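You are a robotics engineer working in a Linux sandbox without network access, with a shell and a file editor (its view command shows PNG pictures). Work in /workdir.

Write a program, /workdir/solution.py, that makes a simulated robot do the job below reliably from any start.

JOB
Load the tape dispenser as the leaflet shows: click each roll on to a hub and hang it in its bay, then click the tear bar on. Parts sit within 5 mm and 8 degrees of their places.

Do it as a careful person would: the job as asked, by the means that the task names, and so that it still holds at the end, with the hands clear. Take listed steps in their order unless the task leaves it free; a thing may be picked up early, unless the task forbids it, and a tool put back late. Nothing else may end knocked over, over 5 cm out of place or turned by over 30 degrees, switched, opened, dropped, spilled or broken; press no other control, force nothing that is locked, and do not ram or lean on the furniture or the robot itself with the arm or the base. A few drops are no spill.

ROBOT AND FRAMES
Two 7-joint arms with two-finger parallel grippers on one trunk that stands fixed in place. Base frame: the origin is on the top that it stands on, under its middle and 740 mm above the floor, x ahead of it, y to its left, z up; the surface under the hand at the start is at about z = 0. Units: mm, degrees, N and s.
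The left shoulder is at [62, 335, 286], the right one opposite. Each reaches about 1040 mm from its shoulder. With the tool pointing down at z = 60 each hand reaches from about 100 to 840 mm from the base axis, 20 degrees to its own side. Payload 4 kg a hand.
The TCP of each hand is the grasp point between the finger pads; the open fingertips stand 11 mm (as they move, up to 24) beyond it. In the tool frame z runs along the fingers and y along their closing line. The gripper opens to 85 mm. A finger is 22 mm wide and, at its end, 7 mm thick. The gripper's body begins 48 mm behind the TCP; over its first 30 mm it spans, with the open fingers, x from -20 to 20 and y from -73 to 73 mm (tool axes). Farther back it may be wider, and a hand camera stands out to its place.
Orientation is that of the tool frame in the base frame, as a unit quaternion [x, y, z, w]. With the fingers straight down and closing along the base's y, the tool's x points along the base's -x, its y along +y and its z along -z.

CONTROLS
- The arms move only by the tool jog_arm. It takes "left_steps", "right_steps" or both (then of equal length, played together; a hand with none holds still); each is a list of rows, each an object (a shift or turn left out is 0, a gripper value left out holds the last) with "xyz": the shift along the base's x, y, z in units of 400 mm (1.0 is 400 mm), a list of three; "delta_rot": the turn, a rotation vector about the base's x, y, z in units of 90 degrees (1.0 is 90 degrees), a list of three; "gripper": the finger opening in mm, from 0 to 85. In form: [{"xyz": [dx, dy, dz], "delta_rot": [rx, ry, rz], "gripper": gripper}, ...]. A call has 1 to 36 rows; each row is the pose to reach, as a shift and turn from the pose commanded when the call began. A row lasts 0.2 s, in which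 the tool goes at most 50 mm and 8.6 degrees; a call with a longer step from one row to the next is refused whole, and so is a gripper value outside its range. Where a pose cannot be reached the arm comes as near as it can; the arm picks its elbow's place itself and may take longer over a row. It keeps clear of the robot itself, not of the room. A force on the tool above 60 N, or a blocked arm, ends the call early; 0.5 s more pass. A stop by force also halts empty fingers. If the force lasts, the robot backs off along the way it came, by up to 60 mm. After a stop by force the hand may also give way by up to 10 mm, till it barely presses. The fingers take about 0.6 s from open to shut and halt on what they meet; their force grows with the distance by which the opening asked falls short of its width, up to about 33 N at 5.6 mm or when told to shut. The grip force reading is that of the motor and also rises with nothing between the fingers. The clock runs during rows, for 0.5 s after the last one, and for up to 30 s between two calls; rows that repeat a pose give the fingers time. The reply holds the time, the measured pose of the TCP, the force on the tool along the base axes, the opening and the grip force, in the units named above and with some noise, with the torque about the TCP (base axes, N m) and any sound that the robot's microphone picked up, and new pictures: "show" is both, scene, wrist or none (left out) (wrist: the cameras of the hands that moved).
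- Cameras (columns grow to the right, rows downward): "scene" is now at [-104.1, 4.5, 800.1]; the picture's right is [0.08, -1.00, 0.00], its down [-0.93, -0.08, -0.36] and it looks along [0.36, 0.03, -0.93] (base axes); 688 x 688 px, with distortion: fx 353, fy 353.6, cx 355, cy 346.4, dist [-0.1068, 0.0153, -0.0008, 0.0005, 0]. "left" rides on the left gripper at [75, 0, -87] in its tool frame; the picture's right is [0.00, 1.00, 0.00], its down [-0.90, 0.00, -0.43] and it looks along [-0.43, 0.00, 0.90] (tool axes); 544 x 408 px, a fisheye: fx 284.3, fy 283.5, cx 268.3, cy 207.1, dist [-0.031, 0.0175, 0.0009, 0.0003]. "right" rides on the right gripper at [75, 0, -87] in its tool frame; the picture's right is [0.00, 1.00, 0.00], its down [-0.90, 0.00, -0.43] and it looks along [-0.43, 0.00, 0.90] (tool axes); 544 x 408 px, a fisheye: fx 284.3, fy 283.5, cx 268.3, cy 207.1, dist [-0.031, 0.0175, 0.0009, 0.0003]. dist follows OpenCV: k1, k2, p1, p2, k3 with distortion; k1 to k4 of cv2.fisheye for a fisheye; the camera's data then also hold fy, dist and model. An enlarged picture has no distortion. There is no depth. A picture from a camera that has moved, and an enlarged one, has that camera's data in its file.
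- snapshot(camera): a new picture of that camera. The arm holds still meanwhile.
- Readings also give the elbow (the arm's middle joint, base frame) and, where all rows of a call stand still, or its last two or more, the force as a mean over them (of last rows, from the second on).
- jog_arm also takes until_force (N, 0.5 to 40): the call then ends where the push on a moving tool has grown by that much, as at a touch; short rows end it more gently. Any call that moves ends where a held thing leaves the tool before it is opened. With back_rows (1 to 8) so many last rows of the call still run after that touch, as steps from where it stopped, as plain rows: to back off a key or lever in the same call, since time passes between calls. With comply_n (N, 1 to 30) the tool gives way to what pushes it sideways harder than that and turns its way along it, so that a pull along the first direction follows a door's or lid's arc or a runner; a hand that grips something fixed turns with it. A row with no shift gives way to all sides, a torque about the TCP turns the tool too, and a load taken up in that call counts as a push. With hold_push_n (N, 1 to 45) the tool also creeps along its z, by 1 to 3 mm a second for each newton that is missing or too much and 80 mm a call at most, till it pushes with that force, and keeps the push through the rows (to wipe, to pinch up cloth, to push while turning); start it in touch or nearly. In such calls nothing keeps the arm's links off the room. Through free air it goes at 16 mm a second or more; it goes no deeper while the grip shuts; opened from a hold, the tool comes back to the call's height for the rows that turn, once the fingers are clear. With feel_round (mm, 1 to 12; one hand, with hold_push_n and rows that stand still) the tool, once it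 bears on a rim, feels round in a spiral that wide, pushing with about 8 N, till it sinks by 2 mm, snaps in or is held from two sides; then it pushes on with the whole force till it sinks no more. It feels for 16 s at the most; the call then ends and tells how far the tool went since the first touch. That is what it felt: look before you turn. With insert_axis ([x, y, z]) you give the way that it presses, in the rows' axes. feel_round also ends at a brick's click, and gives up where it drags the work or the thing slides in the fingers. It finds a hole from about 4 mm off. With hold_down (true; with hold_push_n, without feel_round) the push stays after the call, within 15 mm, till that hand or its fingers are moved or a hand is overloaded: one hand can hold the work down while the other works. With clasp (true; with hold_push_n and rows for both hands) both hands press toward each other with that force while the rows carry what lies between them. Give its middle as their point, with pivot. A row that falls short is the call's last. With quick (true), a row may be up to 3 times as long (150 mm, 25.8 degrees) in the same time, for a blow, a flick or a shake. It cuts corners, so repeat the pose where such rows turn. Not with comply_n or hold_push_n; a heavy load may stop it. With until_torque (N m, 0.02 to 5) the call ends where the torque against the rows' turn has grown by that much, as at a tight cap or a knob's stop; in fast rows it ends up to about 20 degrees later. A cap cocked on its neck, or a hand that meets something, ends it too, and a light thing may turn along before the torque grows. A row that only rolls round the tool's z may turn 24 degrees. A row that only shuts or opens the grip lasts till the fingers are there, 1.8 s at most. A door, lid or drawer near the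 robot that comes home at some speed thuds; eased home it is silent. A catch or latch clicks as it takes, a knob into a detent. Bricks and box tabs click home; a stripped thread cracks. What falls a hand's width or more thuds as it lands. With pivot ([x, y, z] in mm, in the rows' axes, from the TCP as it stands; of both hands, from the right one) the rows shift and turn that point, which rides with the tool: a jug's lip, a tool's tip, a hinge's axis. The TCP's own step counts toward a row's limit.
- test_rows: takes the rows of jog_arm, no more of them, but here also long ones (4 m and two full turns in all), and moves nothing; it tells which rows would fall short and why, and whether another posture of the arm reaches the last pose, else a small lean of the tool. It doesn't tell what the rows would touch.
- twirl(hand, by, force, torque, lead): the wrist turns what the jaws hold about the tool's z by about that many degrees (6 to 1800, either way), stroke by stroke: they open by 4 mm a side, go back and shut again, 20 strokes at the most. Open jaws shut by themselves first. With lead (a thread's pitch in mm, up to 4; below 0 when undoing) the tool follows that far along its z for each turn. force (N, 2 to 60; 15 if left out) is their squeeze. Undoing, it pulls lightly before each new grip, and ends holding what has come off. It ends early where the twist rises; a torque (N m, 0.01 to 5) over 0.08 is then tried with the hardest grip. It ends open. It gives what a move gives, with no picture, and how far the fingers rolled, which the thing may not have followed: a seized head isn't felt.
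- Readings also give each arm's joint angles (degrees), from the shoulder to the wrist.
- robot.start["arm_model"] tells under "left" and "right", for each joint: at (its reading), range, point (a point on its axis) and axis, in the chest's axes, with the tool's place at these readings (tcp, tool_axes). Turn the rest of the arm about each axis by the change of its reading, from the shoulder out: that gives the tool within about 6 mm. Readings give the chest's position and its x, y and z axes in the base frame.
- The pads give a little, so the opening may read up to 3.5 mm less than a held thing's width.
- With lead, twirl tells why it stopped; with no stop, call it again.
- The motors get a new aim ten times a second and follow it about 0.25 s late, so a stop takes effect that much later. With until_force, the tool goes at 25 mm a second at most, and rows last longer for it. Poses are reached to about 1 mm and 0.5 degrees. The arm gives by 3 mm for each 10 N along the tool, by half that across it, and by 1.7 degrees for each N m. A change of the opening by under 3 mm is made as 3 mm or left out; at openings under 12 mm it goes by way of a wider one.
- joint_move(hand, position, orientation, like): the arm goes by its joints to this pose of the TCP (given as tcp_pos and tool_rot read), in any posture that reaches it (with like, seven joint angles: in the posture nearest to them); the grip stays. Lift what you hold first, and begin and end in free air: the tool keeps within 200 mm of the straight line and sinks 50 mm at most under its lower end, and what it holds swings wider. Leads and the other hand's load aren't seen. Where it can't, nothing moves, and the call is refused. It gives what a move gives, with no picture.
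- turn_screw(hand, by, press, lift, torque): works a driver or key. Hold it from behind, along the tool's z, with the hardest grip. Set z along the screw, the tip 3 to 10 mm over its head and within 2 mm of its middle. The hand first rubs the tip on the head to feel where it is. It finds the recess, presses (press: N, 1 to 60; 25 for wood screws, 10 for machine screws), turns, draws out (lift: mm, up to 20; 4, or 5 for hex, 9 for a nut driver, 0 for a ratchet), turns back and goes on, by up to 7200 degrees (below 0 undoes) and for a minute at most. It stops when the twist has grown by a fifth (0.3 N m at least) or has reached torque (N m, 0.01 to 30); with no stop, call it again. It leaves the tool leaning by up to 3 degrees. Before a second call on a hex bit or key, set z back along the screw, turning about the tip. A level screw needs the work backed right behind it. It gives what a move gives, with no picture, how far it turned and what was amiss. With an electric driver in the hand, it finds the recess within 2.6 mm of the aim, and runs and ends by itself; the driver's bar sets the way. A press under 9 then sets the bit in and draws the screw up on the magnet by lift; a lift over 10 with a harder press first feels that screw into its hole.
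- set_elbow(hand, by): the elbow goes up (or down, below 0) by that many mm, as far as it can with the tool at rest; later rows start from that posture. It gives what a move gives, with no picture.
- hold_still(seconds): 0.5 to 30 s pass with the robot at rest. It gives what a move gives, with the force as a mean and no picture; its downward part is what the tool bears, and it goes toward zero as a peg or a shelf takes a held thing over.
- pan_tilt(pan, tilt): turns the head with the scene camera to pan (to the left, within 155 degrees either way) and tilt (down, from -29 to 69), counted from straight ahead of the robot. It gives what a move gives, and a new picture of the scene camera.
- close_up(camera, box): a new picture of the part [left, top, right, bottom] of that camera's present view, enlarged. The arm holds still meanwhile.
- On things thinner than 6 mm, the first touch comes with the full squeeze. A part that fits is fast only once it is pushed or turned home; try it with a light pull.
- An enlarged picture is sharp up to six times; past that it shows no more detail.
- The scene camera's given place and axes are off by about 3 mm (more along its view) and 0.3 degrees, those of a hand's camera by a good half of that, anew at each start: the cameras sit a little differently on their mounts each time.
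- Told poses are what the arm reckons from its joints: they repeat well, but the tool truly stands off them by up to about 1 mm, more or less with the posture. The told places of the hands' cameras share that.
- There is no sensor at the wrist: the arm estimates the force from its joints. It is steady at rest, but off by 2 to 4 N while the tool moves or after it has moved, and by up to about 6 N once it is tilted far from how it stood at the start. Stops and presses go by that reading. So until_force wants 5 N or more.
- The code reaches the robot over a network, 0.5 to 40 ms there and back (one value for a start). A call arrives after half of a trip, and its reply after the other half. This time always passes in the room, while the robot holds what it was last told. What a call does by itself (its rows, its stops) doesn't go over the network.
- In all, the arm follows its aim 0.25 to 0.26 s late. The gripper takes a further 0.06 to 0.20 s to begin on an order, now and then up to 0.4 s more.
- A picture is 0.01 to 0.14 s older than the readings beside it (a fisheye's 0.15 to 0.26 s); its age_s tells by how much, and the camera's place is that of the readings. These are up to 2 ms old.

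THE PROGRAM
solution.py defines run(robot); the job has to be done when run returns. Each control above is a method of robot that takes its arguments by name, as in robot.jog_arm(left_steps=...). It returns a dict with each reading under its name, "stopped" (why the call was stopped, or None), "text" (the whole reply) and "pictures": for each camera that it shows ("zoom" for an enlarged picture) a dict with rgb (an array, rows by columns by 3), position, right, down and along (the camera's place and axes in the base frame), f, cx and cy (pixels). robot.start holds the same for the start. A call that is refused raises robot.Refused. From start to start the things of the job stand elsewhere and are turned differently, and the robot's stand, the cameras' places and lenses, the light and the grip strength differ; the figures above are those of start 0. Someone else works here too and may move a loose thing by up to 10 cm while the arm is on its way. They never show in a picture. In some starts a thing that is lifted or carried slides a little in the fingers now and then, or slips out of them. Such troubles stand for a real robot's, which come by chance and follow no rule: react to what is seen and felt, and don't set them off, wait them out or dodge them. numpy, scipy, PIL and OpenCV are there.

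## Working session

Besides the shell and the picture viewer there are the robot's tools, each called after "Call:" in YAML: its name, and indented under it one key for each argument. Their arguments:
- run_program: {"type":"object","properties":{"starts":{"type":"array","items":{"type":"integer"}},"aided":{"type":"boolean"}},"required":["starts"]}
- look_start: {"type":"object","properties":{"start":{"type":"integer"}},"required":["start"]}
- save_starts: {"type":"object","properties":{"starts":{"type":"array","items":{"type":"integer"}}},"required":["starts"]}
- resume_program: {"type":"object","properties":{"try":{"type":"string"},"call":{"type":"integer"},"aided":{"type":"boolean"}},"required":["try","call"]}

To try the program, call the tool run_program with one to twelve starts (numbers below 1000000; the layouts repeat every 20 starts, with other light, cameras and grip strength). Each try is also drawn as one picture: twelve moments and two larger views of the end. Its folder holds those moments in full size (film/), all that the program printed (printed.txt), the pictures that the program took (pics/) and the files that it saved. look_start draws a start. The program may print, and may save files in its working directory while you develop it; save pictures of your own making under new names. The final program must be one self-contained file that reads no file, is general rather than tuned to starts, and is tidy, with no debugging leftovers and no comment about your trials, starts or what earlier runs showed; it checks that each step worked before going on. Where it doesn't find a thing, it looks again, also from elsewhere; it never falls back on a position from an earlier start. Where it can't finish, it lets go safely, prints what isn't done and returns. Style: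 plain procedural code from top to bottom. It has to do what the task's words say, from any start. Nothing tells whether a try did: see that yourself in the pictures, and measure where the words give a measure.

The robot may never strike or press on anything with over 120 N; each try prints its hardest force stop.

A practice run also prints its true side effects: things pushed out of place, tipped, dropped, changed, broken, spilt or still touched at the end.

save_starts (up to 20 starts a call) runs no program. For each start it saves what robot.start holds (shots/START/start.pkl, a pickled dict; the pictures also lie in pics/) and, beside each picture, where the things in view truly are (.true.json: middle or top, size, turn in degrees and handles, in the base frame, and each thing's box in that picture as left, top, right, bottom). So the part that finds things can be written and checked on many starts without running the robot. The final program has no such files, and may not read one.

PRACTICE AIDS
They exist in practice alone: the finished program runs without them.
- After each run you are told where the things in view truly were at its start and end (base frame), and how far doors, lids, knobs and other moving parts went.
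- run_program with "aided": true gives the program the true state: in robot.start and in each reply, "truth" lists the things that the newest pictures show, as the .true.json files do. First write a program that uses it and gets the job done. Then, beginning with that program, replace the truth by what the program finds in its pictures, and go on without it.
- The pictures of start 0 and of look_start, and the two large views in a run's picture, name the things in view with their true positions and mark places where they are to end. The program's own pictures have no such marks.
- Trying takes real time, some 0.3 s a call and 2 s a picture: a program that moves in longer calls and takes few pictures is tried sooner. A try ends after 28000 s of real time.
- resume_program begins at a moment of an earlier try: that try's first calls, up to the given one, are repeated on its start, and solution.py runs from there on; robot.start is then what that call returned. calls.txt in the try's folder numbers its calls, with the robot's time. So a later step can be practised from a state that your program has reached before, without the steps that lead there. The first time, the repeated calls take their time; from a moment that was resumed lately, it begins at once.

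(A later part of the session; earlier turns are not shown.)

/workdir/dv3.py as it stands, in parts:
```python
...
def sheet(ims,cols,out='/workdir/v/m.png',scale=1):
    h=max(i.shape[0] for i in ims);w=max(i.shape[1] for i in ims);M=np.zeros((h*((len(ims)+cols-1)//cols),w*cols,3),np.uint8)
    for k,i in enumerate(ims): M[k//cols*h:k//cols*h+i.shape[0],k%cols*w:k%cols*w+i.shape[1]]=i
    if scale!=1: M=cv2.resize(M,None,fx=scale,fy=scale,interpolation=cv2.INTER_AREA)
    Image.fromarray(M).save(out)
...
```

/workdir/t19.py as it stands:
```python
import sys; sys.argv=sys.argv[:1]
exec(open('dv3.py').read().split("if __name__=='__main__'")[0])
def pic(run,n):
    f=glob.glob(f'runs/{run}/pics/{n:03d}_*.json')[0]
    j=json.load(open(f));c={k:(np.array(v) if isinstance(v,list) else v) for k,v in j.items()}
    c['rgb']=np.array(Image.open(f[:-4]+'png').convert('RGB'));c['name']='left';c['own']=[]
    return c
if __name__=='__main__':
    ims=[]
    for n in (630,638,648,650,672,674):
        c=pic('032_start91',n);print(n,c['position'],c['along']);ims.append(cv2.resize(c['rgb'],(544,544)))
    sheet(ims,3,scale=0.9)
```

Call:
run_program:
  starts: [80,81,82,83,84,85,86,87,111,119]

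```text
start 80: the program ran to its end; ended at 722 s after 538 calls; force stops 0; side effects: none; picture: runs/036_start80/film.png
truly, at the start (base frame, mm): tape dispenser middle [420.0, 0.0, 27.0], turned 83.0 degrees; tape hub middle [389.0, 296.0, 19.0], turned 95.0 degrees; tape hub middle [304.0, -129.0, 19.0], turned -44.0 degrees; tape hub middle [395.0, 176.0, 19.0], turned -40.0 degrees; tape hub middle [167.0, -76.0, 19.0], turned -79.0 degrees; tape hub middle [213.0, -143.0, 19.0], turned 86.0 degrees; pink starry tape roll middle [283.0, -256.0, 10.0], turned 72.0 degrees; yellow starry tape roll middle [286.0, 285.0, 10.0], turned -83.0 degrees; green starry tape roll middle [197.0, 260.0, 10.0], turned 134.0 degrees; blue starry tape roll middle [428.0, -176.0, 10.0], turned 13.0 degrees; black starry tape roll middle [147.0, 109.0, 10.0], turned -72.0 degrees; copper tear bar middle [475.0, -253.0, 6.0], turned -166.0 degrees; letter e block middle [479.0, -352.0, 12.0], turned -92.0 degrees; tape leaflet middle [622.0, 34.0, 133.0], turned -90.0 degrees; letter r block middle [417.0, -352.0, 12.0], turned -90.0 degrees; red line lock middle [355.0, -352.0, 10.0], turned -90.0 degrees
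truly, at the end (base frame, mm): tape dispenser middle [420.0, 0.0, 27.0], turned 83.0 degrees; tape hub middle [417.0, 85.0, 45.0], turned -7.0 degrees; tape hub middle [397.0, -82.0, 45.0], turned 173.0 degrees; tape hub middle [406.0, 2.0, 45.0], turned -7.0 degrees; tape hub middle [411.0, 44.0, 45.0], turned -7.0 degrees; tape hub middle [401.0, -40.0, 45.0], turned 173.0 degrees; pink starry tape roll middle [397.0, -81.0, 45.0], turned -7.0 degrees; yellow starry tape roll middle [401.0, -39.0, 45.0], turned -7.0 degrees; green starry tape roll middle [406.0, 3.0, 45.0], turned 173.0 degrees; blue starry tape roll middle [412.0, 45.0, 45.0], turned 173.0 degrees; black starry tape roll middle [417.0, 86.0, 45.0], turned -7.0 degrees; copper tear bar middle [460.0, -4.0, 40.0], turned 83.0 degrees; red tape gun middle [309.0, 551.0, 29.0], turned 10.0 degrees; letter j block middle [417.0, -415.0, 12.0], turned -90.0 degrees; letter r block middle [417.0, -352.0, 12.0], turned -90.0 degrees; letter n block middle [355.0, -415.0, 12.0], turned -88.0 degrees
truly, parts that move: brown carton back wall turns from 90 (shut) to 0 (open) degrees: 178 at the start, 178 to 178 on the way, 178 at the end; brown carton back bottom flap turns from 90 (shut) to 0 (open) degrees: 0 at the start, 0 to 0 on the way, 0 at the end
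The dispenser is loaded.

start 81: the program ran to its end; ended at 722 s after 535 calls; force stops 0; side effects: none; picture: runs/036_start81/film.png
truly, at the start (base frame, mm): tape dispenser middle [443.0, 139.0, 27.0], turned -90.0 degrees; tape hub middle [86.0, 184.0, 19.0], turned -6.0 degrees; tape hub middle [227.0, 279.0, 19.0], turned 163.0 degrees; tape hub middle [254.0, -60.0, 19.0], turned -109.0 degrees; tape hub middle [145.0, 175.0, 19.0], turned 97.0 degrees; tape hub middle [209.0, 204.0, 19.0], turned -4.0 degrees; pink starry tape roll middle [461.0, -53.0, 10.0], turned -145.0 degrees; yellow starry tape roll middle [195.0, 407.0, 10.0], turned 83.0 degrees; green starry tape roll middle [455.0, 408.0, 10.0], turned 101.0 degrees; blue starry tape roll middle [375.0, -91.0, 10.0], turned -87.0 degrees; black starry tape roll middle [306.0, 431.0, 10.0], turned 45.0 degrees; copper tear bar middle [353.0, -151.0, 6.0], turned -3.0 degrees; tape leaflet middle [623.0, 116.0, 133.0], turned -91.0 degrees; letter e block middle [479.0, -252.0, 12.0], turned -92.0 degrees; letter r block middle [417.0, -252.0, 12.0], turned -90.0 degrees; hub holder middle [271.0, 142.0, 8.0], turned -89.0 degrees
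truly, at the end (base frame, mm): tape dispenser middle [443.0, 139.0, 27.0], turned -90.0 degrees; tape hub middle [457.0, 54.0, 45.0], turned 180.0 degrees; tape hub middle [457.0, 224.0, 45.0], turned 0.0 degrees; tape hub middle [457.0, 139.0, 45.0], turned 0.0 degrees; tape hub middle [457.0, 97.0, 45.0], turned 180.0 degrees; tape hub middle [457.0, 181.0, 45.0], turned -180.0 degrees; pink starry tape roll middle [457.0, 222.0, 45.0], turned 0.0 degrees; yellow starry tape roll middle [457.0, 180.0, 45.0], turned -180.0 degrees; green starry tape roll middle [457.0, 138.0, 45.0], turned -180.0 degrees; blue starry tape roll middle [457.0, 96.0, 45.0], turned 0.0 degrees; black starry tape roll middle [457.0, 53.0, 45.0], turned 180.0 degrees; copper tear bar middle [403.0, 139.0, 40.0], turned -90.0 degrees; red tape gun middle [309.0, 651.0, 29.0], turned 10.0 degrees; type leaflet middle [624.0, -470.0, 133.0], turned -90.0 degrees; letter j block middle [417.0, -315.0, 12.0], turned -90.0 degrees; letter n block middle [355.0, -315.0, 12.0], turned -88.0 degrees
truly, parts that move: brown carton right wall turns from 90 (shut) to 0 (open) degrees: 2 at the start, 2 to 2 on the way, 2 at the end; brown carton right top flap turns from 90 (shut) to 0 (open) degrees: -0 at the start, -0 to -0 on the way, -0 at the end
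The dispenser is loaded.

start 82: the program ran to its end; ended at 714 s after 545 calls; force stops 0; side effects: none; picture: runs/036_start82/film.png
truly, at the start (base frame, mm): tape dispenser middle [429.0, 122.0, 27.0], turned -84.0 degrees; tape hub middle [372.0, 290.0, 19.0], turned 175.0 degrees; tape hub middle [175.0, 7.0, 19.0], turned -75.0 degrees; tape hub middle [270.0, -134.0, 19.0], turned -106.0 degrees; tape hub middle [335.0, -46.0, 19.0], turned -103.0 degrees; tape hub middle [472.0, -201.0, 19.0], turned -147.0 degrees; pink starry tape roll middle [180.0, -134.0, 10.0], turned 179.0 degrees; yellow starry tape roll middle [155.0, 295.0, 10.0], turned -29.0 degrees; green starry tape roll middle [429.0, 401.0, 10.0], turned -88.0 degrees; blue starry tape roll middle [429.0, -67.0, 10.0], turned -150.0 degrees; black starry tape roll middle [300.0, 397.0, 10.0], turned -117.0 degrees; copper tear bar middle [460.0, -141.0, 6.0], turned 179.0 degrees; tape leaflet middle [619.0, 107.0, 133.0], turned -91.0 degrees; letter e block middle [479.0, -252.0, 12.0], turned -92.0 degrees; letter r block middle [417.0, -252.0, 12.0], turned -90.0 degrees; figure one block middle [479.0, -315.0, 12.0], turned -100.0 degrees
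truly, at the end (base frame, mm): tape dispenser middle [429.0, 122.0, 27.0], turned -84.0 degrees; tape hub middle [443.0, 123.0, 45.0], turned 6.0 degrees; tape hub middle [438.0, 166.0, 45.0], turned 6.0 degrees; tape hub middle [448.0, 81.0, 45.0], turned 6.0 degrees; tape hub middle [433.0, 208.0, 45.0], turned 6.0 degrees; tape hub middle [451.0, 40.0, 45.0], turned -174.0 degrees; pink starry tape roll middle [433.0, 207.0, 45.0], turned 6.0 degrees; yellow starry tape roll middle [439.0, 165.0, 45.0], turned 6.0 degrees; green starry tape roll middle [443.0, 122.0, 45.0], turned 6.0 degrees; blue starry tape roll middle [448.0, 80.0, 45.0], turned 6.0 degrees; black starry tape roll middle [452.0, 39.0, 45.0], turned -174.0 degrees; copper tear bar middle [389.0, 118.0, 40.0], turned 96.0 degrees; red tape gun middle [309.0, 651.0, 29.0], turned 10.0 degrees; type leaflet middle [624.0, -470.0, 133.0], turned -90.0 degrees; letter j block middle [417.0, -315.0, 12.0], turned -90.0 degrees; letter n block middle [355.0, -315.0, 12.0], turned -88.0 degrees
truly, parts that move: brown carton right wall turns from 90 (shut) to 0 (open) degrees: 2 at the start, 2 to 2 on the way, 2 at the end; brown carton right top flap turns from 90 (shut) to 0 (open) degrees: -0 at the start, -0 to -0 on the way, -0 at the end
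The dispenser is loaded.

start 83: the program ran to its end; ended at 742 s after 572 calls; force stops 0; side effects: none; picture: runs/036_start83/film.png
truly, at the start (base frame, mm): tape dispenser middle [419.0, 114.0, 27.0], turned -96.0 degrees; tape hub middle [165.0, 198.0, 19.0], turned 55.0 degrees; tape hub middle [466.0, 295.0, 19.0], turned 156.0 degrees; tape hub middle [489.0, -93.0, 19.0], turned -154.0 degrees; tape hub middle [176.0, -24.0, 19.0], turned 172.0 degrees; tape hub middle [330.0, -108.0, 19.0], turned 140.0 degrees; pink starry tape roll middle [154.0, 81.0, 10.0], turned 103.0 degrees; yellow starry tape roll middle [259.0, 406.0, 10.0], turned 85.0 degrees; green starry tape roll middle [379.0, 308.0, 10.0], turned -80.0 degrees; blue starry tape roll middle [520.0, -170.0, 10.0], turned -119.0 degrees; black starry tape roll middle [174.0, 309.0, 10.0], turned -93.0 degrees; copper tear bar middle [290.0, -185.0, 6.0], turned -169.0 degrees; tape leaflet middle [633.0, 133.0, 133.0], turned -90.0 degrees; letter e block middle [479.0, -252.0, 12.0], turned -92.0 degrees; letter r block middle [417.0, -252.0, 12.0], turned -90.0 degrees; figure one block middle [479.0, -315.0, 12.0], turned -100.0 degrees
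truly, at the end (base frame, mm): tape dispenser middle [419.0, 114.0, 27.0], turned -96.0 degrees; tape hub middle [438.0, 155.0, 45.0], turned -6.0 degrees; tape hub middle [428.0, 71.0, 45.0], turned -6.0 degrees; tape hub middle [423.0, 30.0, 45.0], turned -7.0 degrees; tape hub middle [442.0, 197.0, 45.0], turned -6.0 degrees; tape hub middle [433.0, 114.0, 45.0], turned -6.0 degrees; pink starry tape roll middle [442.0, 196.0, 45.0], turned 174.0 degrees; yellow starry tape roll middle [438.0, 154.0, 45.0], turned -6.0 degrees; green starry tape roll middle [433.0, 112.0, 45.0], turned 174.0 degrees; blue starry tape roll middle [428.0, 70.0, 45.0], turned 174.0 degrees; black starry tape roll middle [423.0, 29.0, 45.0], turned -7.0 degrees; copper tear bar middle [379.0, 119.0, 40.0], turned 84.0 degrees; red tape gun middle [309.0, 651.0, 29.0], turned 10.0 degrees; type leaflet middle [624.0, -470.0, 133.0], turned -90.0 degrees; letter j block middle [417.0, -315.0, 12.0], turned -90.0 degrees; letter n block middle [355.0, -315.0, 12.0], turned -88.0 degrees
truly, parts that move: brown carton right wall turns from 90 (shut) to 0 (open) degrees: 2 at the start, 2 to 2 on the way, 2 at the end; brown carton right top flap turns from 90 (shut) to 0 (open) degrees: -0 at the start, -0 to -0 on the way, -0 at the end
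Looking again, as the pink is not where it was.
The dispenser is loaded.

start 84: the program ran to its end; ended at 788 s after 555 calls; force stops 0; side effects: none; picture: runs/036_start84/film.png
truly, at the start (base frame, mm): tape dispenser middle [317.0, 12.0, 27.0], turned -95.0 degrees; tape hub middle [248.0, 232.0, 19.0], turned -117.0 degrees; tape hub middle [149.0, 246.0, 19.0], turned -103.0 degrees; tape hub middle [405.0, 260.0, 19.0], turned 147.0 degrees; tape hub middle [109.0, 169.0, 19.0], turned 9.0 degrees; tape hub middle [415.0, -138.0, 19.0], turned 178.0 degrees; pink starry tape roll middle [312.0, -174.0, 10.0], turned -80.0 degrees; yellow starry tape roll middle [319.0, 205.0, 10.0], turned -93.0 degrees; green starry tape roll middle [424.0, 27.0, 10.0], turned -31.0 degrees; blue starry tape roll middle [101.0, 16.0, 10.0], turned 179.0 degrees; black starry tape roll middle [288.0, 340.0, 10.0], turned 39.0 degrees; copper tear bar middle [309.0, -232.0, 6.0], turned -180.0 degrees; tape leaflet middle [578.0, 17.0, 133.0], turned -88.0 degrees; letter e block middle [429.0, -352.0, 12.0], turned -92.0 degrees; letter r block middle [367.0, -352.0, 12.0], turned -90.0 degrees; hub holder middle [215.0, 20.0, 8.0], turned -90.0 degrees
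truly, at the end (base frame, mm): tape dispenser middle [317.0, 12.0, 27.0], turned -95.0 degrees; tape hub middle [339.0, 94.0, 45.0], turned 175.0 degrees; tape hub middle [335.0, 53.0, 45.0], turned -5.0 degrees; tape hub middle [323.0, -73.0, 45.0], turned -5.0 degrees; tape hub middle [330.0, 10.0, 45.0], turned 175.0 degrees; tape hub middle [327.0, -31.0, 45.0], turned 175.0 degrees; pink starry tape roll middle [339.0, 93.0, 45.0], turned 175.0 degrees; yellow starry tape roll middle [335.0, 52.0, 45.0], turned -5.0 degrees; green starry tape roll middle [330.0, 9.0, 45.0], turned 175.0 degrees; blue starry tape roll middle [327.0, -32.0, 45.0], turned 175.0 degrees; black starry tape roll middle [323.0, -74.0, 45.0], turned 175.0 degrees; copper tear bar middle [277.0, 16.0, 40.0], turned 85.0 degrees; red tape gun middle [259.0, 551.0, 29.0], turned 10.0 degrees; figure one block middle [429.0, -415.0, 12.0], turned -100.0 degrees; letter e block middle [429.0, -352.0, 12.0], turned -92.0 degrees; letter j block middle [367.0, -415.0, 12.0], turned -90.0 degrees
truly, parts that move: brown carton right top flap turns from 90 (shut) to 0 (open) degrees: -0 at the start, -0 to -0 on the way, -0 at the end; brown carton back wall turns from 90 (shut) to 0 (open) degrees: 178 at the start, 178 to 178 on the way, 178 at the end; brown carton back top flap turns from 90 (shut) to 0 (open) degrees: 0 at the start, 0 to 0 on the way, 0 at the end
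The dispenser is loaded.

start 85: the program ran to its end; ended at 906 s after 703 calls; force stops 0; side effects: none; picture: runs/036_start85/film.png
truly, at the start (base frame, mm): tape dispenser middle [426.0, 41.0, 27.0], turned -85.0 degrees; tape hub middle [258.0, 237.0, 19.0], turned -11.0 degrees; tape hub middle [179.0, 179.0, 19.0], turned -33.0 degrees; tape hub middle [262.0, 296.0, 19.0], turned -91.0 degrees; tape hub middle [414.0, -124.0, 19.0], turned -66.0 degrees; tape hub middle [344.0, -162.0, 19.0], turned -113.0 degrees; pink starry tape roll middle [114.0, 1.0, 10.0], turned 18.0 degrees; yellow starry tape roll middle [151.0, 104.0, 10.0], turned 159.0 degrees; green starry tape roll middle [473.0, 235.0, 10.0], turned 163.0 degrees; blue starry tape roll middle [479.0, -159.0, 10.0], turned 87.0 degrees; black starry tape roll middle [329.0, 230.0, 10.0], turned -60.0 degrees; copper tear bar middle [403.0, -264.0, 6.0], turned 32.0 degrees; tape leaflet middle [624.0, 20.0, 133.0], turned -90.0 degrees; letter r block middle [417.0, -352.0, 12.0], turned -90.0 degrees; letter e block middle [479.0, -352.0, 12.0], turned -92.0 degrees; red line lock middle [355.0, -352.0, 10.0], turned -90.0 degrees
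truly, at the end (base frame, mm): tape dispenser middle [426.0, 41.0, 27.0], turned -85.0 degrees; tape hub middle [441.0, 42.0, 45.0], turned -175.0 degrees; tape hub middle [438.0, 84.0, 45.0], turned 5.0 degrees; tape hub middle [444.0, 1.0, 45.0], turned 4.0 degrees; tape hub middle [447.0, -41.0, 45.0], turned -176.0 degrees; tape hub middle [433.0, 126.0, 45.0], turned -175.0 degrees; pink starry tape roll middle [433.0, 125.0, 45.0], turned 5.0 degrees; yellow starry tape roll middle [438.0, 83.0, 45.0], turned -175.0 degrees; green starry tape roll middle [441.0, 41.0, 45.0], turned -176.0 degrees; blue starry tape roll middle [444.0, -1.0, 45.0], turned -176.0 degrees; black starry tape roll middle [447.0, -42.0, 45.0], turned -176.0 degrees; copper tear bar middle [387.0, 38.0, 40.0], turned 95.0 degrees; red tape gun middle [309.0, 551.0, 29.0], turned 10.0 degrees; letter j block middle [417.0, -415.0, 12.0], turned -90.0 degrees; letter r block middle [417.0, -352.0, 12.0], turned -90.0 degrees; letter n block middle [355.0, -415.0, 12.0], turned -88.0 degrees
truly, parts that move: brown carton right wall turns from 90 (shut) to 0 (open) degrees: 2 at the start, 2 to 2 on the way, 2 at the end; brown carton back wall turns from 90 (shut) to 0 (open) degrees: 178 at the start, 178 to 178 on the way, 178 at the end; brown carton back bottom flap turns from 90 (shut) to 0 (open) degrees: 0 at the start, 0 to 0 on the way, 0 at the end
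Looking again, as the hub slipped out of the fingers.
Looking again, as the black loaded slipped out of the fingers.
Looking again, as the bar won't go into its seat.
Looking again, as the bar won't go into its seat.
Looking again, as the bar had to be laid down.
The dispenser is loaded.

start 86: the program ran to its end; ended at 729 s after 557 calls; force stops 0; side effects: none; picture: runs/036_start86/film.png
truly, at the start (base frame, mm): tape dispenser middle [448.0, 153.0, 27.0], turned -88.0 degrees; tape hub middle [162.0, 198.0, 19.0], turned 139.0 degrees; tape hub middle [441.0, 325.0, 19.0], turned 0.0 degrees; tape hub middle [190.0, 82.0, 19.0], turned -154.0 degrees; tape hub middle [223.0, 281.0, 19.0], turned 14.0 degrees; tape hub middle [261.0, -125.0, 19.0], turned -173.0 degrees; pink starry tape roll middle [105.0, 60.0, 10.0], turned 116.0 degrees; yellow starry tape roll middle [179.0, 434.0, 10.0], turned 89.0 degrees; green starry tape roll middle [510.0, 445.0, 10.0], turned -98.0 degrees; blue starry tape roll middle [364.0, -12.0, 10.0], turned -153.0 degrees; black starry tape roll middle [402.0, 412.0, 10.0], turned 150.0 degrees; copper tear bar middle [372.0, -70.0, 6.0], turned 0.0 degrees; letter e block middle [479.0, -202.0, 12.0], turned -92.0 degrees; letter r block middle [417.0, -202.0, 12.0], turned -90.0 degrees; red line lock middle [355.0, -202.0, 10.0], turned -90.0 degrees; tape leaflet middle [623.0, 161.0, 133.0], turned -91.0 degrees
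truly, at the end (base frame, mm): tape dispenser middle [448.0, 153.0, 27.0], turned -88.0 degrees; tape hub middle [462.0, 155.0, 45.0], turned -178.0 degrees; tape hub middle [465.0, 69.0, 45.0], turned 2.0 degrees; tape hub middle [460.0, 196.0, 45.0], turned -178.0 degrees; tape hub middle [459.0, 239.0, 45.0], turned 2.0 degrees; tape hub middle [464.0, 113.0, 45.0], turned -178.0 degrees; pink starry tape roll middle [459.0, 238.0, 45.0], turned -178.0 degrees; yellow starry tape roll middle [460.0, 195.0, 45.0], turned 2.0 degrees; green starry tape roll middle [462.0, 154.0, 45.0], turned -178.0 degrees; blue starry tape roll middle [464.0, 111.0, 45.0], turned -178.0 degrees; black starry tape roll middle [465.0, 68.0, 45.0], turned -178.0 degrees; copper tear bar middle [408.0, 152.0, 40.0], turned -87.0 degrees; type leaflet middle [624.0, -420.0, 133.0], turned -90.0 degrees; red tape gun middle [309.0, 701.0, 29.0], turned 10.0 degrees; iron type frame middle [375.0, -420.0, 9.0], turned -90.0 degrees; letter j block middle [417.0, -265.0, 12.0], turned -90.0 degrees
The dispenser is loaded.

start 87: the program ran to its end; ended at 914 s after 677 calls; force stops 0; side effects: none; picture: runs/036_start87/film.png
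truly, at the start (base frame, mm): tape dispenser middle [395.0, 48.0, 27.0], turned -86.0 degrees; tape hub middle [191.0, 25.0, 19.0], turned -71.0 degrees; tape hub middle [437.0, 334.0, 19.0], turned 167.0 degrees; tape hub middle [145.0, 131.0, 19.0], turned 163.0 degrees; tape hub middle [273.0, -169.0, 19.0], turned -19.0 degrees; tape hub middle [355.0, -174.0, 19.0], turned 109.0 degrees; pink starry tape roll middle [450.0, -161.0, 10.0], turned 64.0 degrees; yellow starry tape roll middle [285.0, 234.0, 10.0], turned -174.0 degrees; green starry tape roll middle [206.0, 233.0, 10.0], turned -121.0 degrees; blue starry tape roll middle [126.0, -130.0, 10.0], turned -126.0 degrees; black starry tape roll middle [284.0, 382.0, 10.0], turned 85.0 degrees; copper tear bar middle [251.0, -233.0, 6.0], turned 4.0 degrees; tape leaflet middle [608.0, -80.0, 133.0], turned -88.0 degrees; letter e block middle [479.0, -352.0, 12.0], turned -92.0 degrees; letter r block middle [417.0, -352.0, 12.0], turned -90.0 degrees; figure one block middle [479.0, -415.0, 12.0], turned -100.0 degrees
truly, at the end (base frame, mm): tape dispenser middle [395.0, 48.0, 27.0], turned -86.0 degrees; tape hub middle [409.0, 49.0, 45.0], turned -176.0 degrees; tape hub middle [414.0, -35.0, 45.0], turned 4.0 degrees; tape hub middle [411.0, 7.0, 45.0], turned 4.0 degrees; tape hub middle [403.0, 134.0, 45.0], turned 4.0 degrees; tape hub middle [405.0, 91.0, 45.0], turned -176.0 degrees; pink starry tape roll middle [403.0, 133.0, 45.0], turned 4.0 degrees; yellow starry tape roll middle [406.0, 90.0, 45.0], turned 4.0 degrees; green starry tape roll middle [409.0, 48.0, 45.0], turned -176.0 degrees; blue starry tape roll middle [411.0, 6.0, 45.0], turned -176.0 degrees; black starry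 tape roll middle [414.0, -36.0, 45.0], turned 4.0 degrees; copper tear bar middle [355.0, 46.0, 40.0], turned 94.0 degrees; red tape gun middle [309.0, 551.0, 29.0], turned 10.0 degrees; letter j block middle [417.0, -415.0, 12.0], turned -90.0 degrees; letter r block middle [417.0, -352.0, 12.0], turned -90.0 degrees; letter n block middle [355.0, -415.0, 12.0], turned -88.0 degrees
truly, parts that move: brown carton back wall turns from 90 (shut) to 0 (open) degrees: 178 at the start, 178 to 178 on the way, 178 at the end; brown carton back bottom flap turns from 90 (shut) to 0 (open) degrees: 0 at the start, 0 to 0 on the way, 0 at the end; brown carton back top flap turns from 90 (shut) to 0 (open) degrees: 0 at the start, 0 to 0 on the way, 0 at the end
Looking again, as the hub slipped out of the fingers.
Looking again, as the hub is not where it was.
Looking again, as the bar slipped out of the fingers.
Looking again, as the bar had to be laid down.
Looking again, as the bar slipped out of the fingers.
The dispenser is loaded.

start 111: the program ran to its end; ended at 790 s after 544 calls; force stops 0; side effects: none; picture: runs/036_start111/film.png
truly, at the start (base frame, mm): tape dispenser middle [385.0, 197.0, 27.0], turned -88.0 degrees; tape hub middle [220.0, 483.0, 19.0], turned 11.0 degrees; tape hub middle [168.0, 422.0, 18.0], turned -6.0 degrees; tape hub middle [110.0, 152.0, 19.0], turned 137.0 degrees; tape hub middle [125.0, 27.0, 19.0], turned -90.0 degrees; tape hub middle [211.0, 48.0, 19.0], turned -150.0 degrees; pink starry tape roll middle [285.0, 151.0, 10.0], turned -169.0 degrees; yellow starry tape roll middle [315.0, 460.0, 10.0], turned -121.0 degrees; green starry tape roll middle [78.0, 440.0, 10.0], turned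 -156.0 degrees; blue starry tape roll middle [245.0, -39.0, 10.0], turned -134.0 degrees; black starry tape roll middle [402.0, 471.0, 10.0], turned 107.0 degrees; copper tear bar middle [319.0, 32.0, 6.0], turned 7.0 degrees; letter r block middle [367.0, -102.0, 12.0], turned -90.0 degrees; tape leaflet middle [565.0, 193.0, 133.0], turned -87.0 degrees; letter e block middle [429.0, -102.0, 12.0], turned -92.0 degrees; red line lock middle [305.0, -102.0, 10.0], turned -90.0 degrees
truly, at the end (base frame, mm): tape dispenser middle [385.0, 197.0, 27.0], turned -88.0 degrees; tape hub middle [398.0, 240.0, 45.0], turned 2.0 degrees; tape hub middle [396.0, 282.0, 45.0], turned 2.0 degrees; tape hub middle [400.0, 155.0, 45.0], turned -178.0 degrees; tape hub middle [401.0, 113.0, 45.0], turned 2.0 degrees; tape hub middle [400.0, 198.0, 45.0], turned 2.0 degrees; pink starry tape roll middle [396.0, 281.0, 45.0], turned 2.0 degrees; yellow starry tape roll middle [398.0, 239.0, 45.0], turned 2.0 degrees; green starry tape roll middle [400.0, 197.0, 45.0], turned -178.0 degrees; blue starry tape roll middle [400.0, 153.0, 45.0], turned 2.0 degrees; black starry tape roll middle [401.0, 112.0, 45.0], turned 2.0 degrees; copper tear bar middle [345.0, 196.0, 40.0], turned -88.0 degrees; type leaflet middle [574.0, -320.0, 133.0], turned -90.0 degrees; iron type frame middle [325.0, -320.0, 9.0], turned -90.0 degrees; red tape gun middle [259.0, 801.0, 29.0], turned 10.0 degrees; figure one block middle [429.0, -165.0, 12.0], turned -100.0 degrees
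The dispenser is loaded.

start 119: the program ran to its end; ended at 695 s after 538 calls; force stops 0; side effects: none; picture: runs/036_start119/film.png
truly, at the start (base frame, mm): tape dispenser middle [422.0, -19.0, 27.0], turned -96.0 degrees; tape hub middle [230.0, 363.0, 19.0], turned -63.0 degrees; tape hub middle [450.0, 250.0, 19.0], turned 121.0 degrees; tape hub middle [181.0, 29.0, 19.0], turned -127.0 degrees; tape hub middle [189.0, 219.0, 19.0], turned -32.0 degrees; tape hub middle [309.0, -286.0, 19.0], turned 124.0 degrees; pink starry tape roll middle [413.0, -229.0, 10.0], turned -139.0 degrees; yellow starry tape roll middle [127.0, 128.0, 10.0], turned -36.0 degrees; green starry tape roll middle [376.0, 267.0, 10.0], turned -7.0 degrees; blue starry tape roll middle [163.0, -74.0, 10.0], turned 145.0 degrees; black starry tape roll middle [354.0, 175.0, 10.0], turned -74.0 degrees; copper tear bar middle [160.0, -213.0, 6.0], turned -15.0 degrees; tape leaflet middle [616.0, 31.0, 133.0], turned -90.0 degrees; letter e block middle [479.0, -352.0, 12.0], turned -92.0 degrees; letter r block middle [417.0, -352.0, 12.0], turned -90.0 degrees; red line lock middle [355.0, -352.0, 10.0], turned -90.0 degrees
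truly, at the end (base frame, mm): tape dispenser middle [422.0, -19.0, 27.0], turned -96.0 degrees; tape hub middle [427.0, -104.0, 45.0], turned -6.0 degrees; tape hub middle [432.0, -62.0, 45.0], turned -6.0 degrees; tape hub middle [445.0, 64.0, 45.0], turned 174.0 degrees; tape hub middle [440.0, 22.0, 45.0], turned -6.0 degrees; tape hub middle [436.0, -20.0, 45.0], turned 174.0 degrees; pink starry tape roll middle [445.0, 63.0, 45.0], turned 174.0 degrees; yellow starry tape roll middle [440.0, 21.0, 45.0], turned -6.0 degrees; green starry tape roll middle [436.0, -21.0, 45.0], turned -6.0 degrees; blue starry tape roll middle [432.0, -63.0, 45.0], turned 174.0 degrees; black starry tape roll middle [427.0, -105.0, 45.0], turned -6.0 degrees; copper tear bar middle [383.0, -15.0, 40.0], turned 84.0 degrees; red tape gun middle [309.0, 551.0, 29.0], turned 10.0 degrees; letter j block middle [417.0, -415.0, 12.0], turned -90.0 degrees; letter r block middle [417.0, -352.0, 12.0], turned -90.0 degrees; letter n block middle [355.0, -415.0, 12.0], turned -88.0 degrees
truly, parts that move: brown carton right wall turns from 90 (shut) to 0 (open) degrees: 2 at the start, 2 to 2 on the way, 2 at the end; brown carton back wall turns from 90 (shut) to 0 (open) degrees: 178 at the start, 178 to 178 on the way, 178 at the end; brown carton back bottom flap turns from 90 (shut) to 0 (open) degrees: 0 at the start, 0 to 0 on the way, 0 at the end
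The dispenser is loaded.
```

```bash
cd /workdir; md5sum solution.py final_v4.py runs/036_start85/solution.py; cat runs/036_start85/printed.txt; grep -n hold_still runs/036_start85/calls.txt | tr '\n' ';'; echo; sed -n '590,703p' runs/036_start85/calls.txt | tr '\n' ';' | sed 's/ s / /g'; echo; ls runs/036_start85/pics | grep png | tail -n 75 | tr '\n' ' ' | sed 's/_zoom.png//g'; ls runs/036_start85/film
```

```text
6d493330e801968b95a1169a1c36a301  solution.py
6d493330e801968b95a1169a1c36a301  final_v4.py
6d493330e801968b95a1169a1c36a301  runs/036_start85/solution.py
Looking again, as the hub slipped out of the fingers.
Looking again, as the black loaded slipped out of the fingers.
Looking again, as the bar won't go into its seat.
Looking again, as the bar won't go into its seat.
Looking again, as the bar had to be laid down.
The dispenser is loaded.
3:3 11.2 s hold_still;127:127 161.9 s hold_still;501:501 634.0 s hold_still;583:583 748.8 s hold_still;623:623 793.6 s hold_still;641:641 821.2 s hold_still;693:693 886.2 s hold_still;
590 755.8 close_up;591 756.0 close_up;592 756.2 snapshot;593 759.7 joint_move;594 759.7 test_rows;595 761.0 jog_arm;596 761.0 close_up;597 762.6 jog_arm;598 762.6 close_up;599 763.8 jog_arm;600 765.7 jog_arm;601 767.1 jog_arm;602 768.4 jog_arm;603 769.9 jog_arm;604 769.9 close_up;605 771.5 jog_arm;606 771.5 close_up;607 772.7 jog_arm;608 773.8 jog_arm;609 774.9 jog_arm;610 776.8 jog_arm;611 778.2 jog_arm;612 779.3 jog_arm;613 780.8 jog_arm;614 780.8 close_up;615 782.4 jog_arm;616 782.5 close_up;617 783.6 jog_arm;618 785.6 jog_arm;619 787.0 jog_arm;620 788.3 jog_arm;621 789.4 jog_arm;622 792.6 joint_move;623 793.6 hold_still;624 793.6 snapshot;625 796.2 close_up;626 801.5 close_up;627 801.9 close_up;628 802.2 close_up;629 802.5 close_up;630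 802.8 close_up;631 803.1 close_up;632 803.3 snapshot;633 807.5 joint_move;634 807.5 test_rows;635 808.8 jog_arm;636 812.3 jog_arm;637 813.7 jog_arm;638 815.6 jog_arm;639 817.0 jog_arm;640 820.2 joint_move;641 821.2 hold_still;642 821.2 snapshot;643 824.3 close_up;644 829.3 close_up;645 832.7 close_up;646 833.0 close_up;647 833.3 close_up;648 833.6 close_up;649 833.9 close_up;650 834.2 close_up;651 834.4 snapshot;652 839.0 joint_move;653 839.1 test_rows;654 840.0 jog_arm;655 840.0 close_up;656 841.5 jog_arm;657 841.5 close_up;658 843.5 jog_arm;659 844.6 jog_arm;660 845.5 jog_arm;661 846.8 jog_arm;662 848.2 jog_arm;663 848.2 close_up;664 850.1 joint_move;665 851.5 joint_move;666 852.8 joint_move;667 852.8 test_rows;668 854.1 jog_arm;669 854.1 close_up;670 855.9 jog_arm;671 855.9 close_up;672 857.0 jog_arm;673 860.3 jog_arm;674 861.9 jog_arm;675 864.0 jog_arm;676 864.1 close_up;677 865.3 joint_move;678 866.3 joint_move;679 867.7 joint_move;680 867.7 test_rows;681 868.6 jog_arm;682 868.7 close_up;683 870.1 jog_arm;684 872.3 jog_arm;685 873.6 jog_arm;686 875.3 jog_arm;687 877.1 jog_arm;688 878.8 jog_arm;689 880.1 jog_arm;690 881.4 jog_arm;691 881.4 close_up;692 885.2 joint_move;693 886.2 hold_still;694 886.2 snapshot;695 889.5 close_up;696 894.6 close_up;697 897.9 close_up;698 898.3 close_up;699 898.5 close_up;700 898.9 close_up;701 899.1 close_up;702 899.4 close_up;703 905.6 snapshot;
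553 554 555 556 557 558 559 560_left.png 564 566 572 579 581 586 592 594 601 607 609 617 619 625 627 636_scene.png 637 638 639 640 641 642 643 644_left.png 648 650 656 658 666 668 677_scene.png 678 679 680 681 682 683 684 685_left.png 695_scene.png 696 697 698 699 700 701 702 703 704_left.png 708 710 716 722 724 729 736 745 748_scene.png 749 750 751 752 753 754 755 756 757_left.png 00_0s.png
01_33s.png
02_82s.png
03_118s.png
04_180s.png
05_249s.png
06_390s.png
07_539s.png
08_634s.png
09_742s.png
10_821s.png
11_906s.png
```

View /workdir/runs/036_start85/film.png

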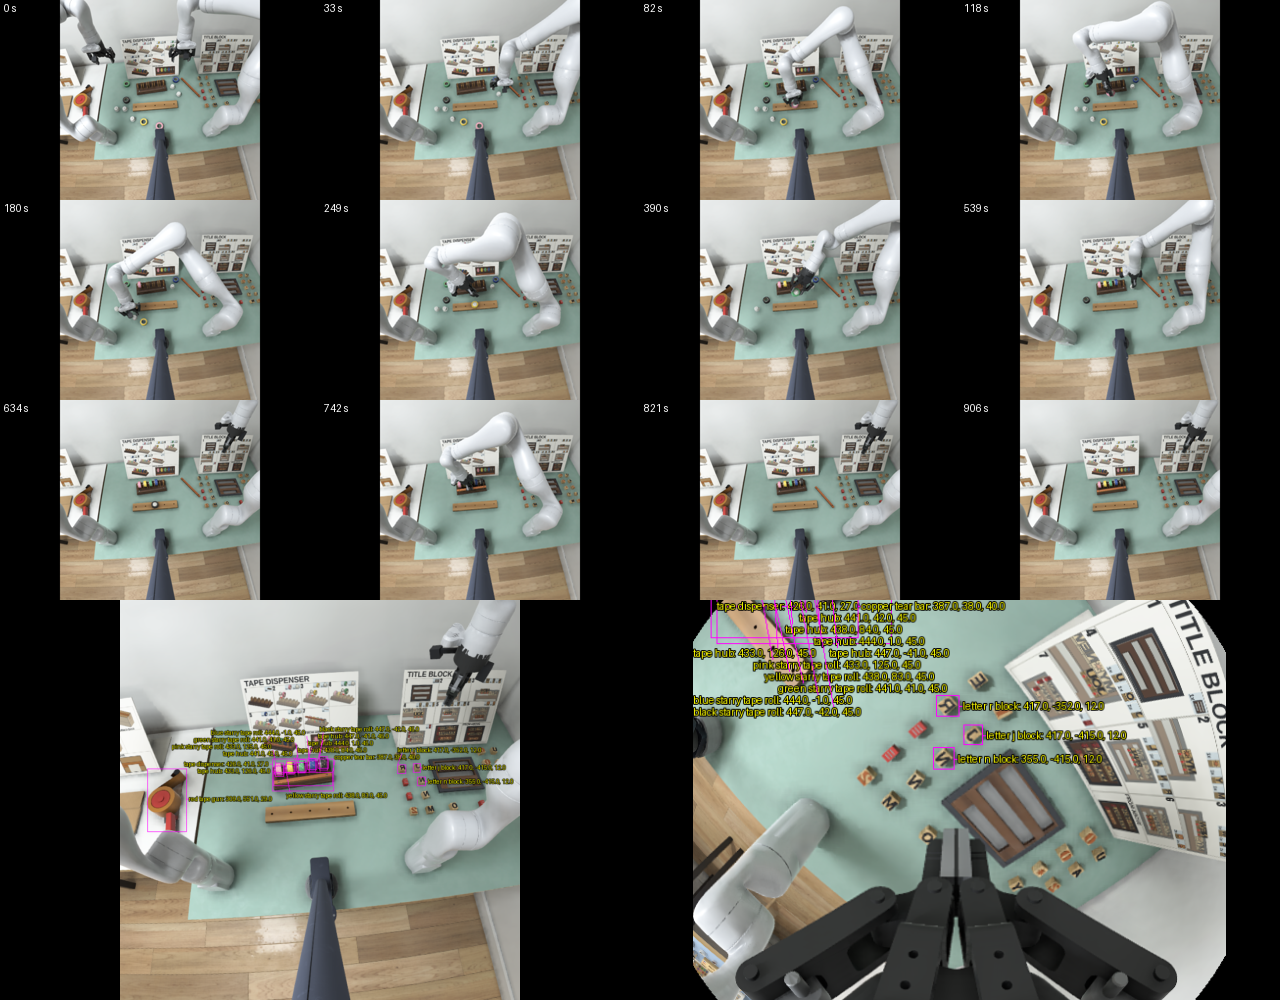

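```bash
cd /workdir; cat > t23.py <<'EOF'
exec(open('t19.py').read().split("if __name__=='__main__':\n    ims")[0])
ims=[]
for n in (586,592,594,609,650,716,724,729,745):
    c=pic('036_start85',n);print(n,c['position'],c['along']);im=cv2.resize(c['rgb'],(544,544));cv2.putText(im,str(n),(4,20),0,.7,(255,255,0),2);ims.append(im)
sheet(ims,3,scale=0.85)
EOF
python3 t23.py
```

```text
586 [450.2 -67.6 220.4] [-0.03  0.33 -0.94]
592 [ 486.  -214.3  156.4] [-0.54 -0.34 -0.77]
594 [ 487.6 -211.3  119.8] [-0.55 -0.34 -0.76]
609 [378.7 136.6 152.7] [ 0.06 -0.65 -0.76]
650 [379.6 136.  152.5] [ 0.05 -0.66 -0.75]
716 [ 407.6 -152.3  154.4] [-0.56 -0.33 -0.76]
724 [379.3 135.7 154.2] [ 0.05 -0.64 -0.77]
729 [379.9 137.1 179.5] [ 0.05 -0.64 -0.77]
745 [382.4 112.8 201.3] [ 0.03 -0.43 -0.9 ]
```

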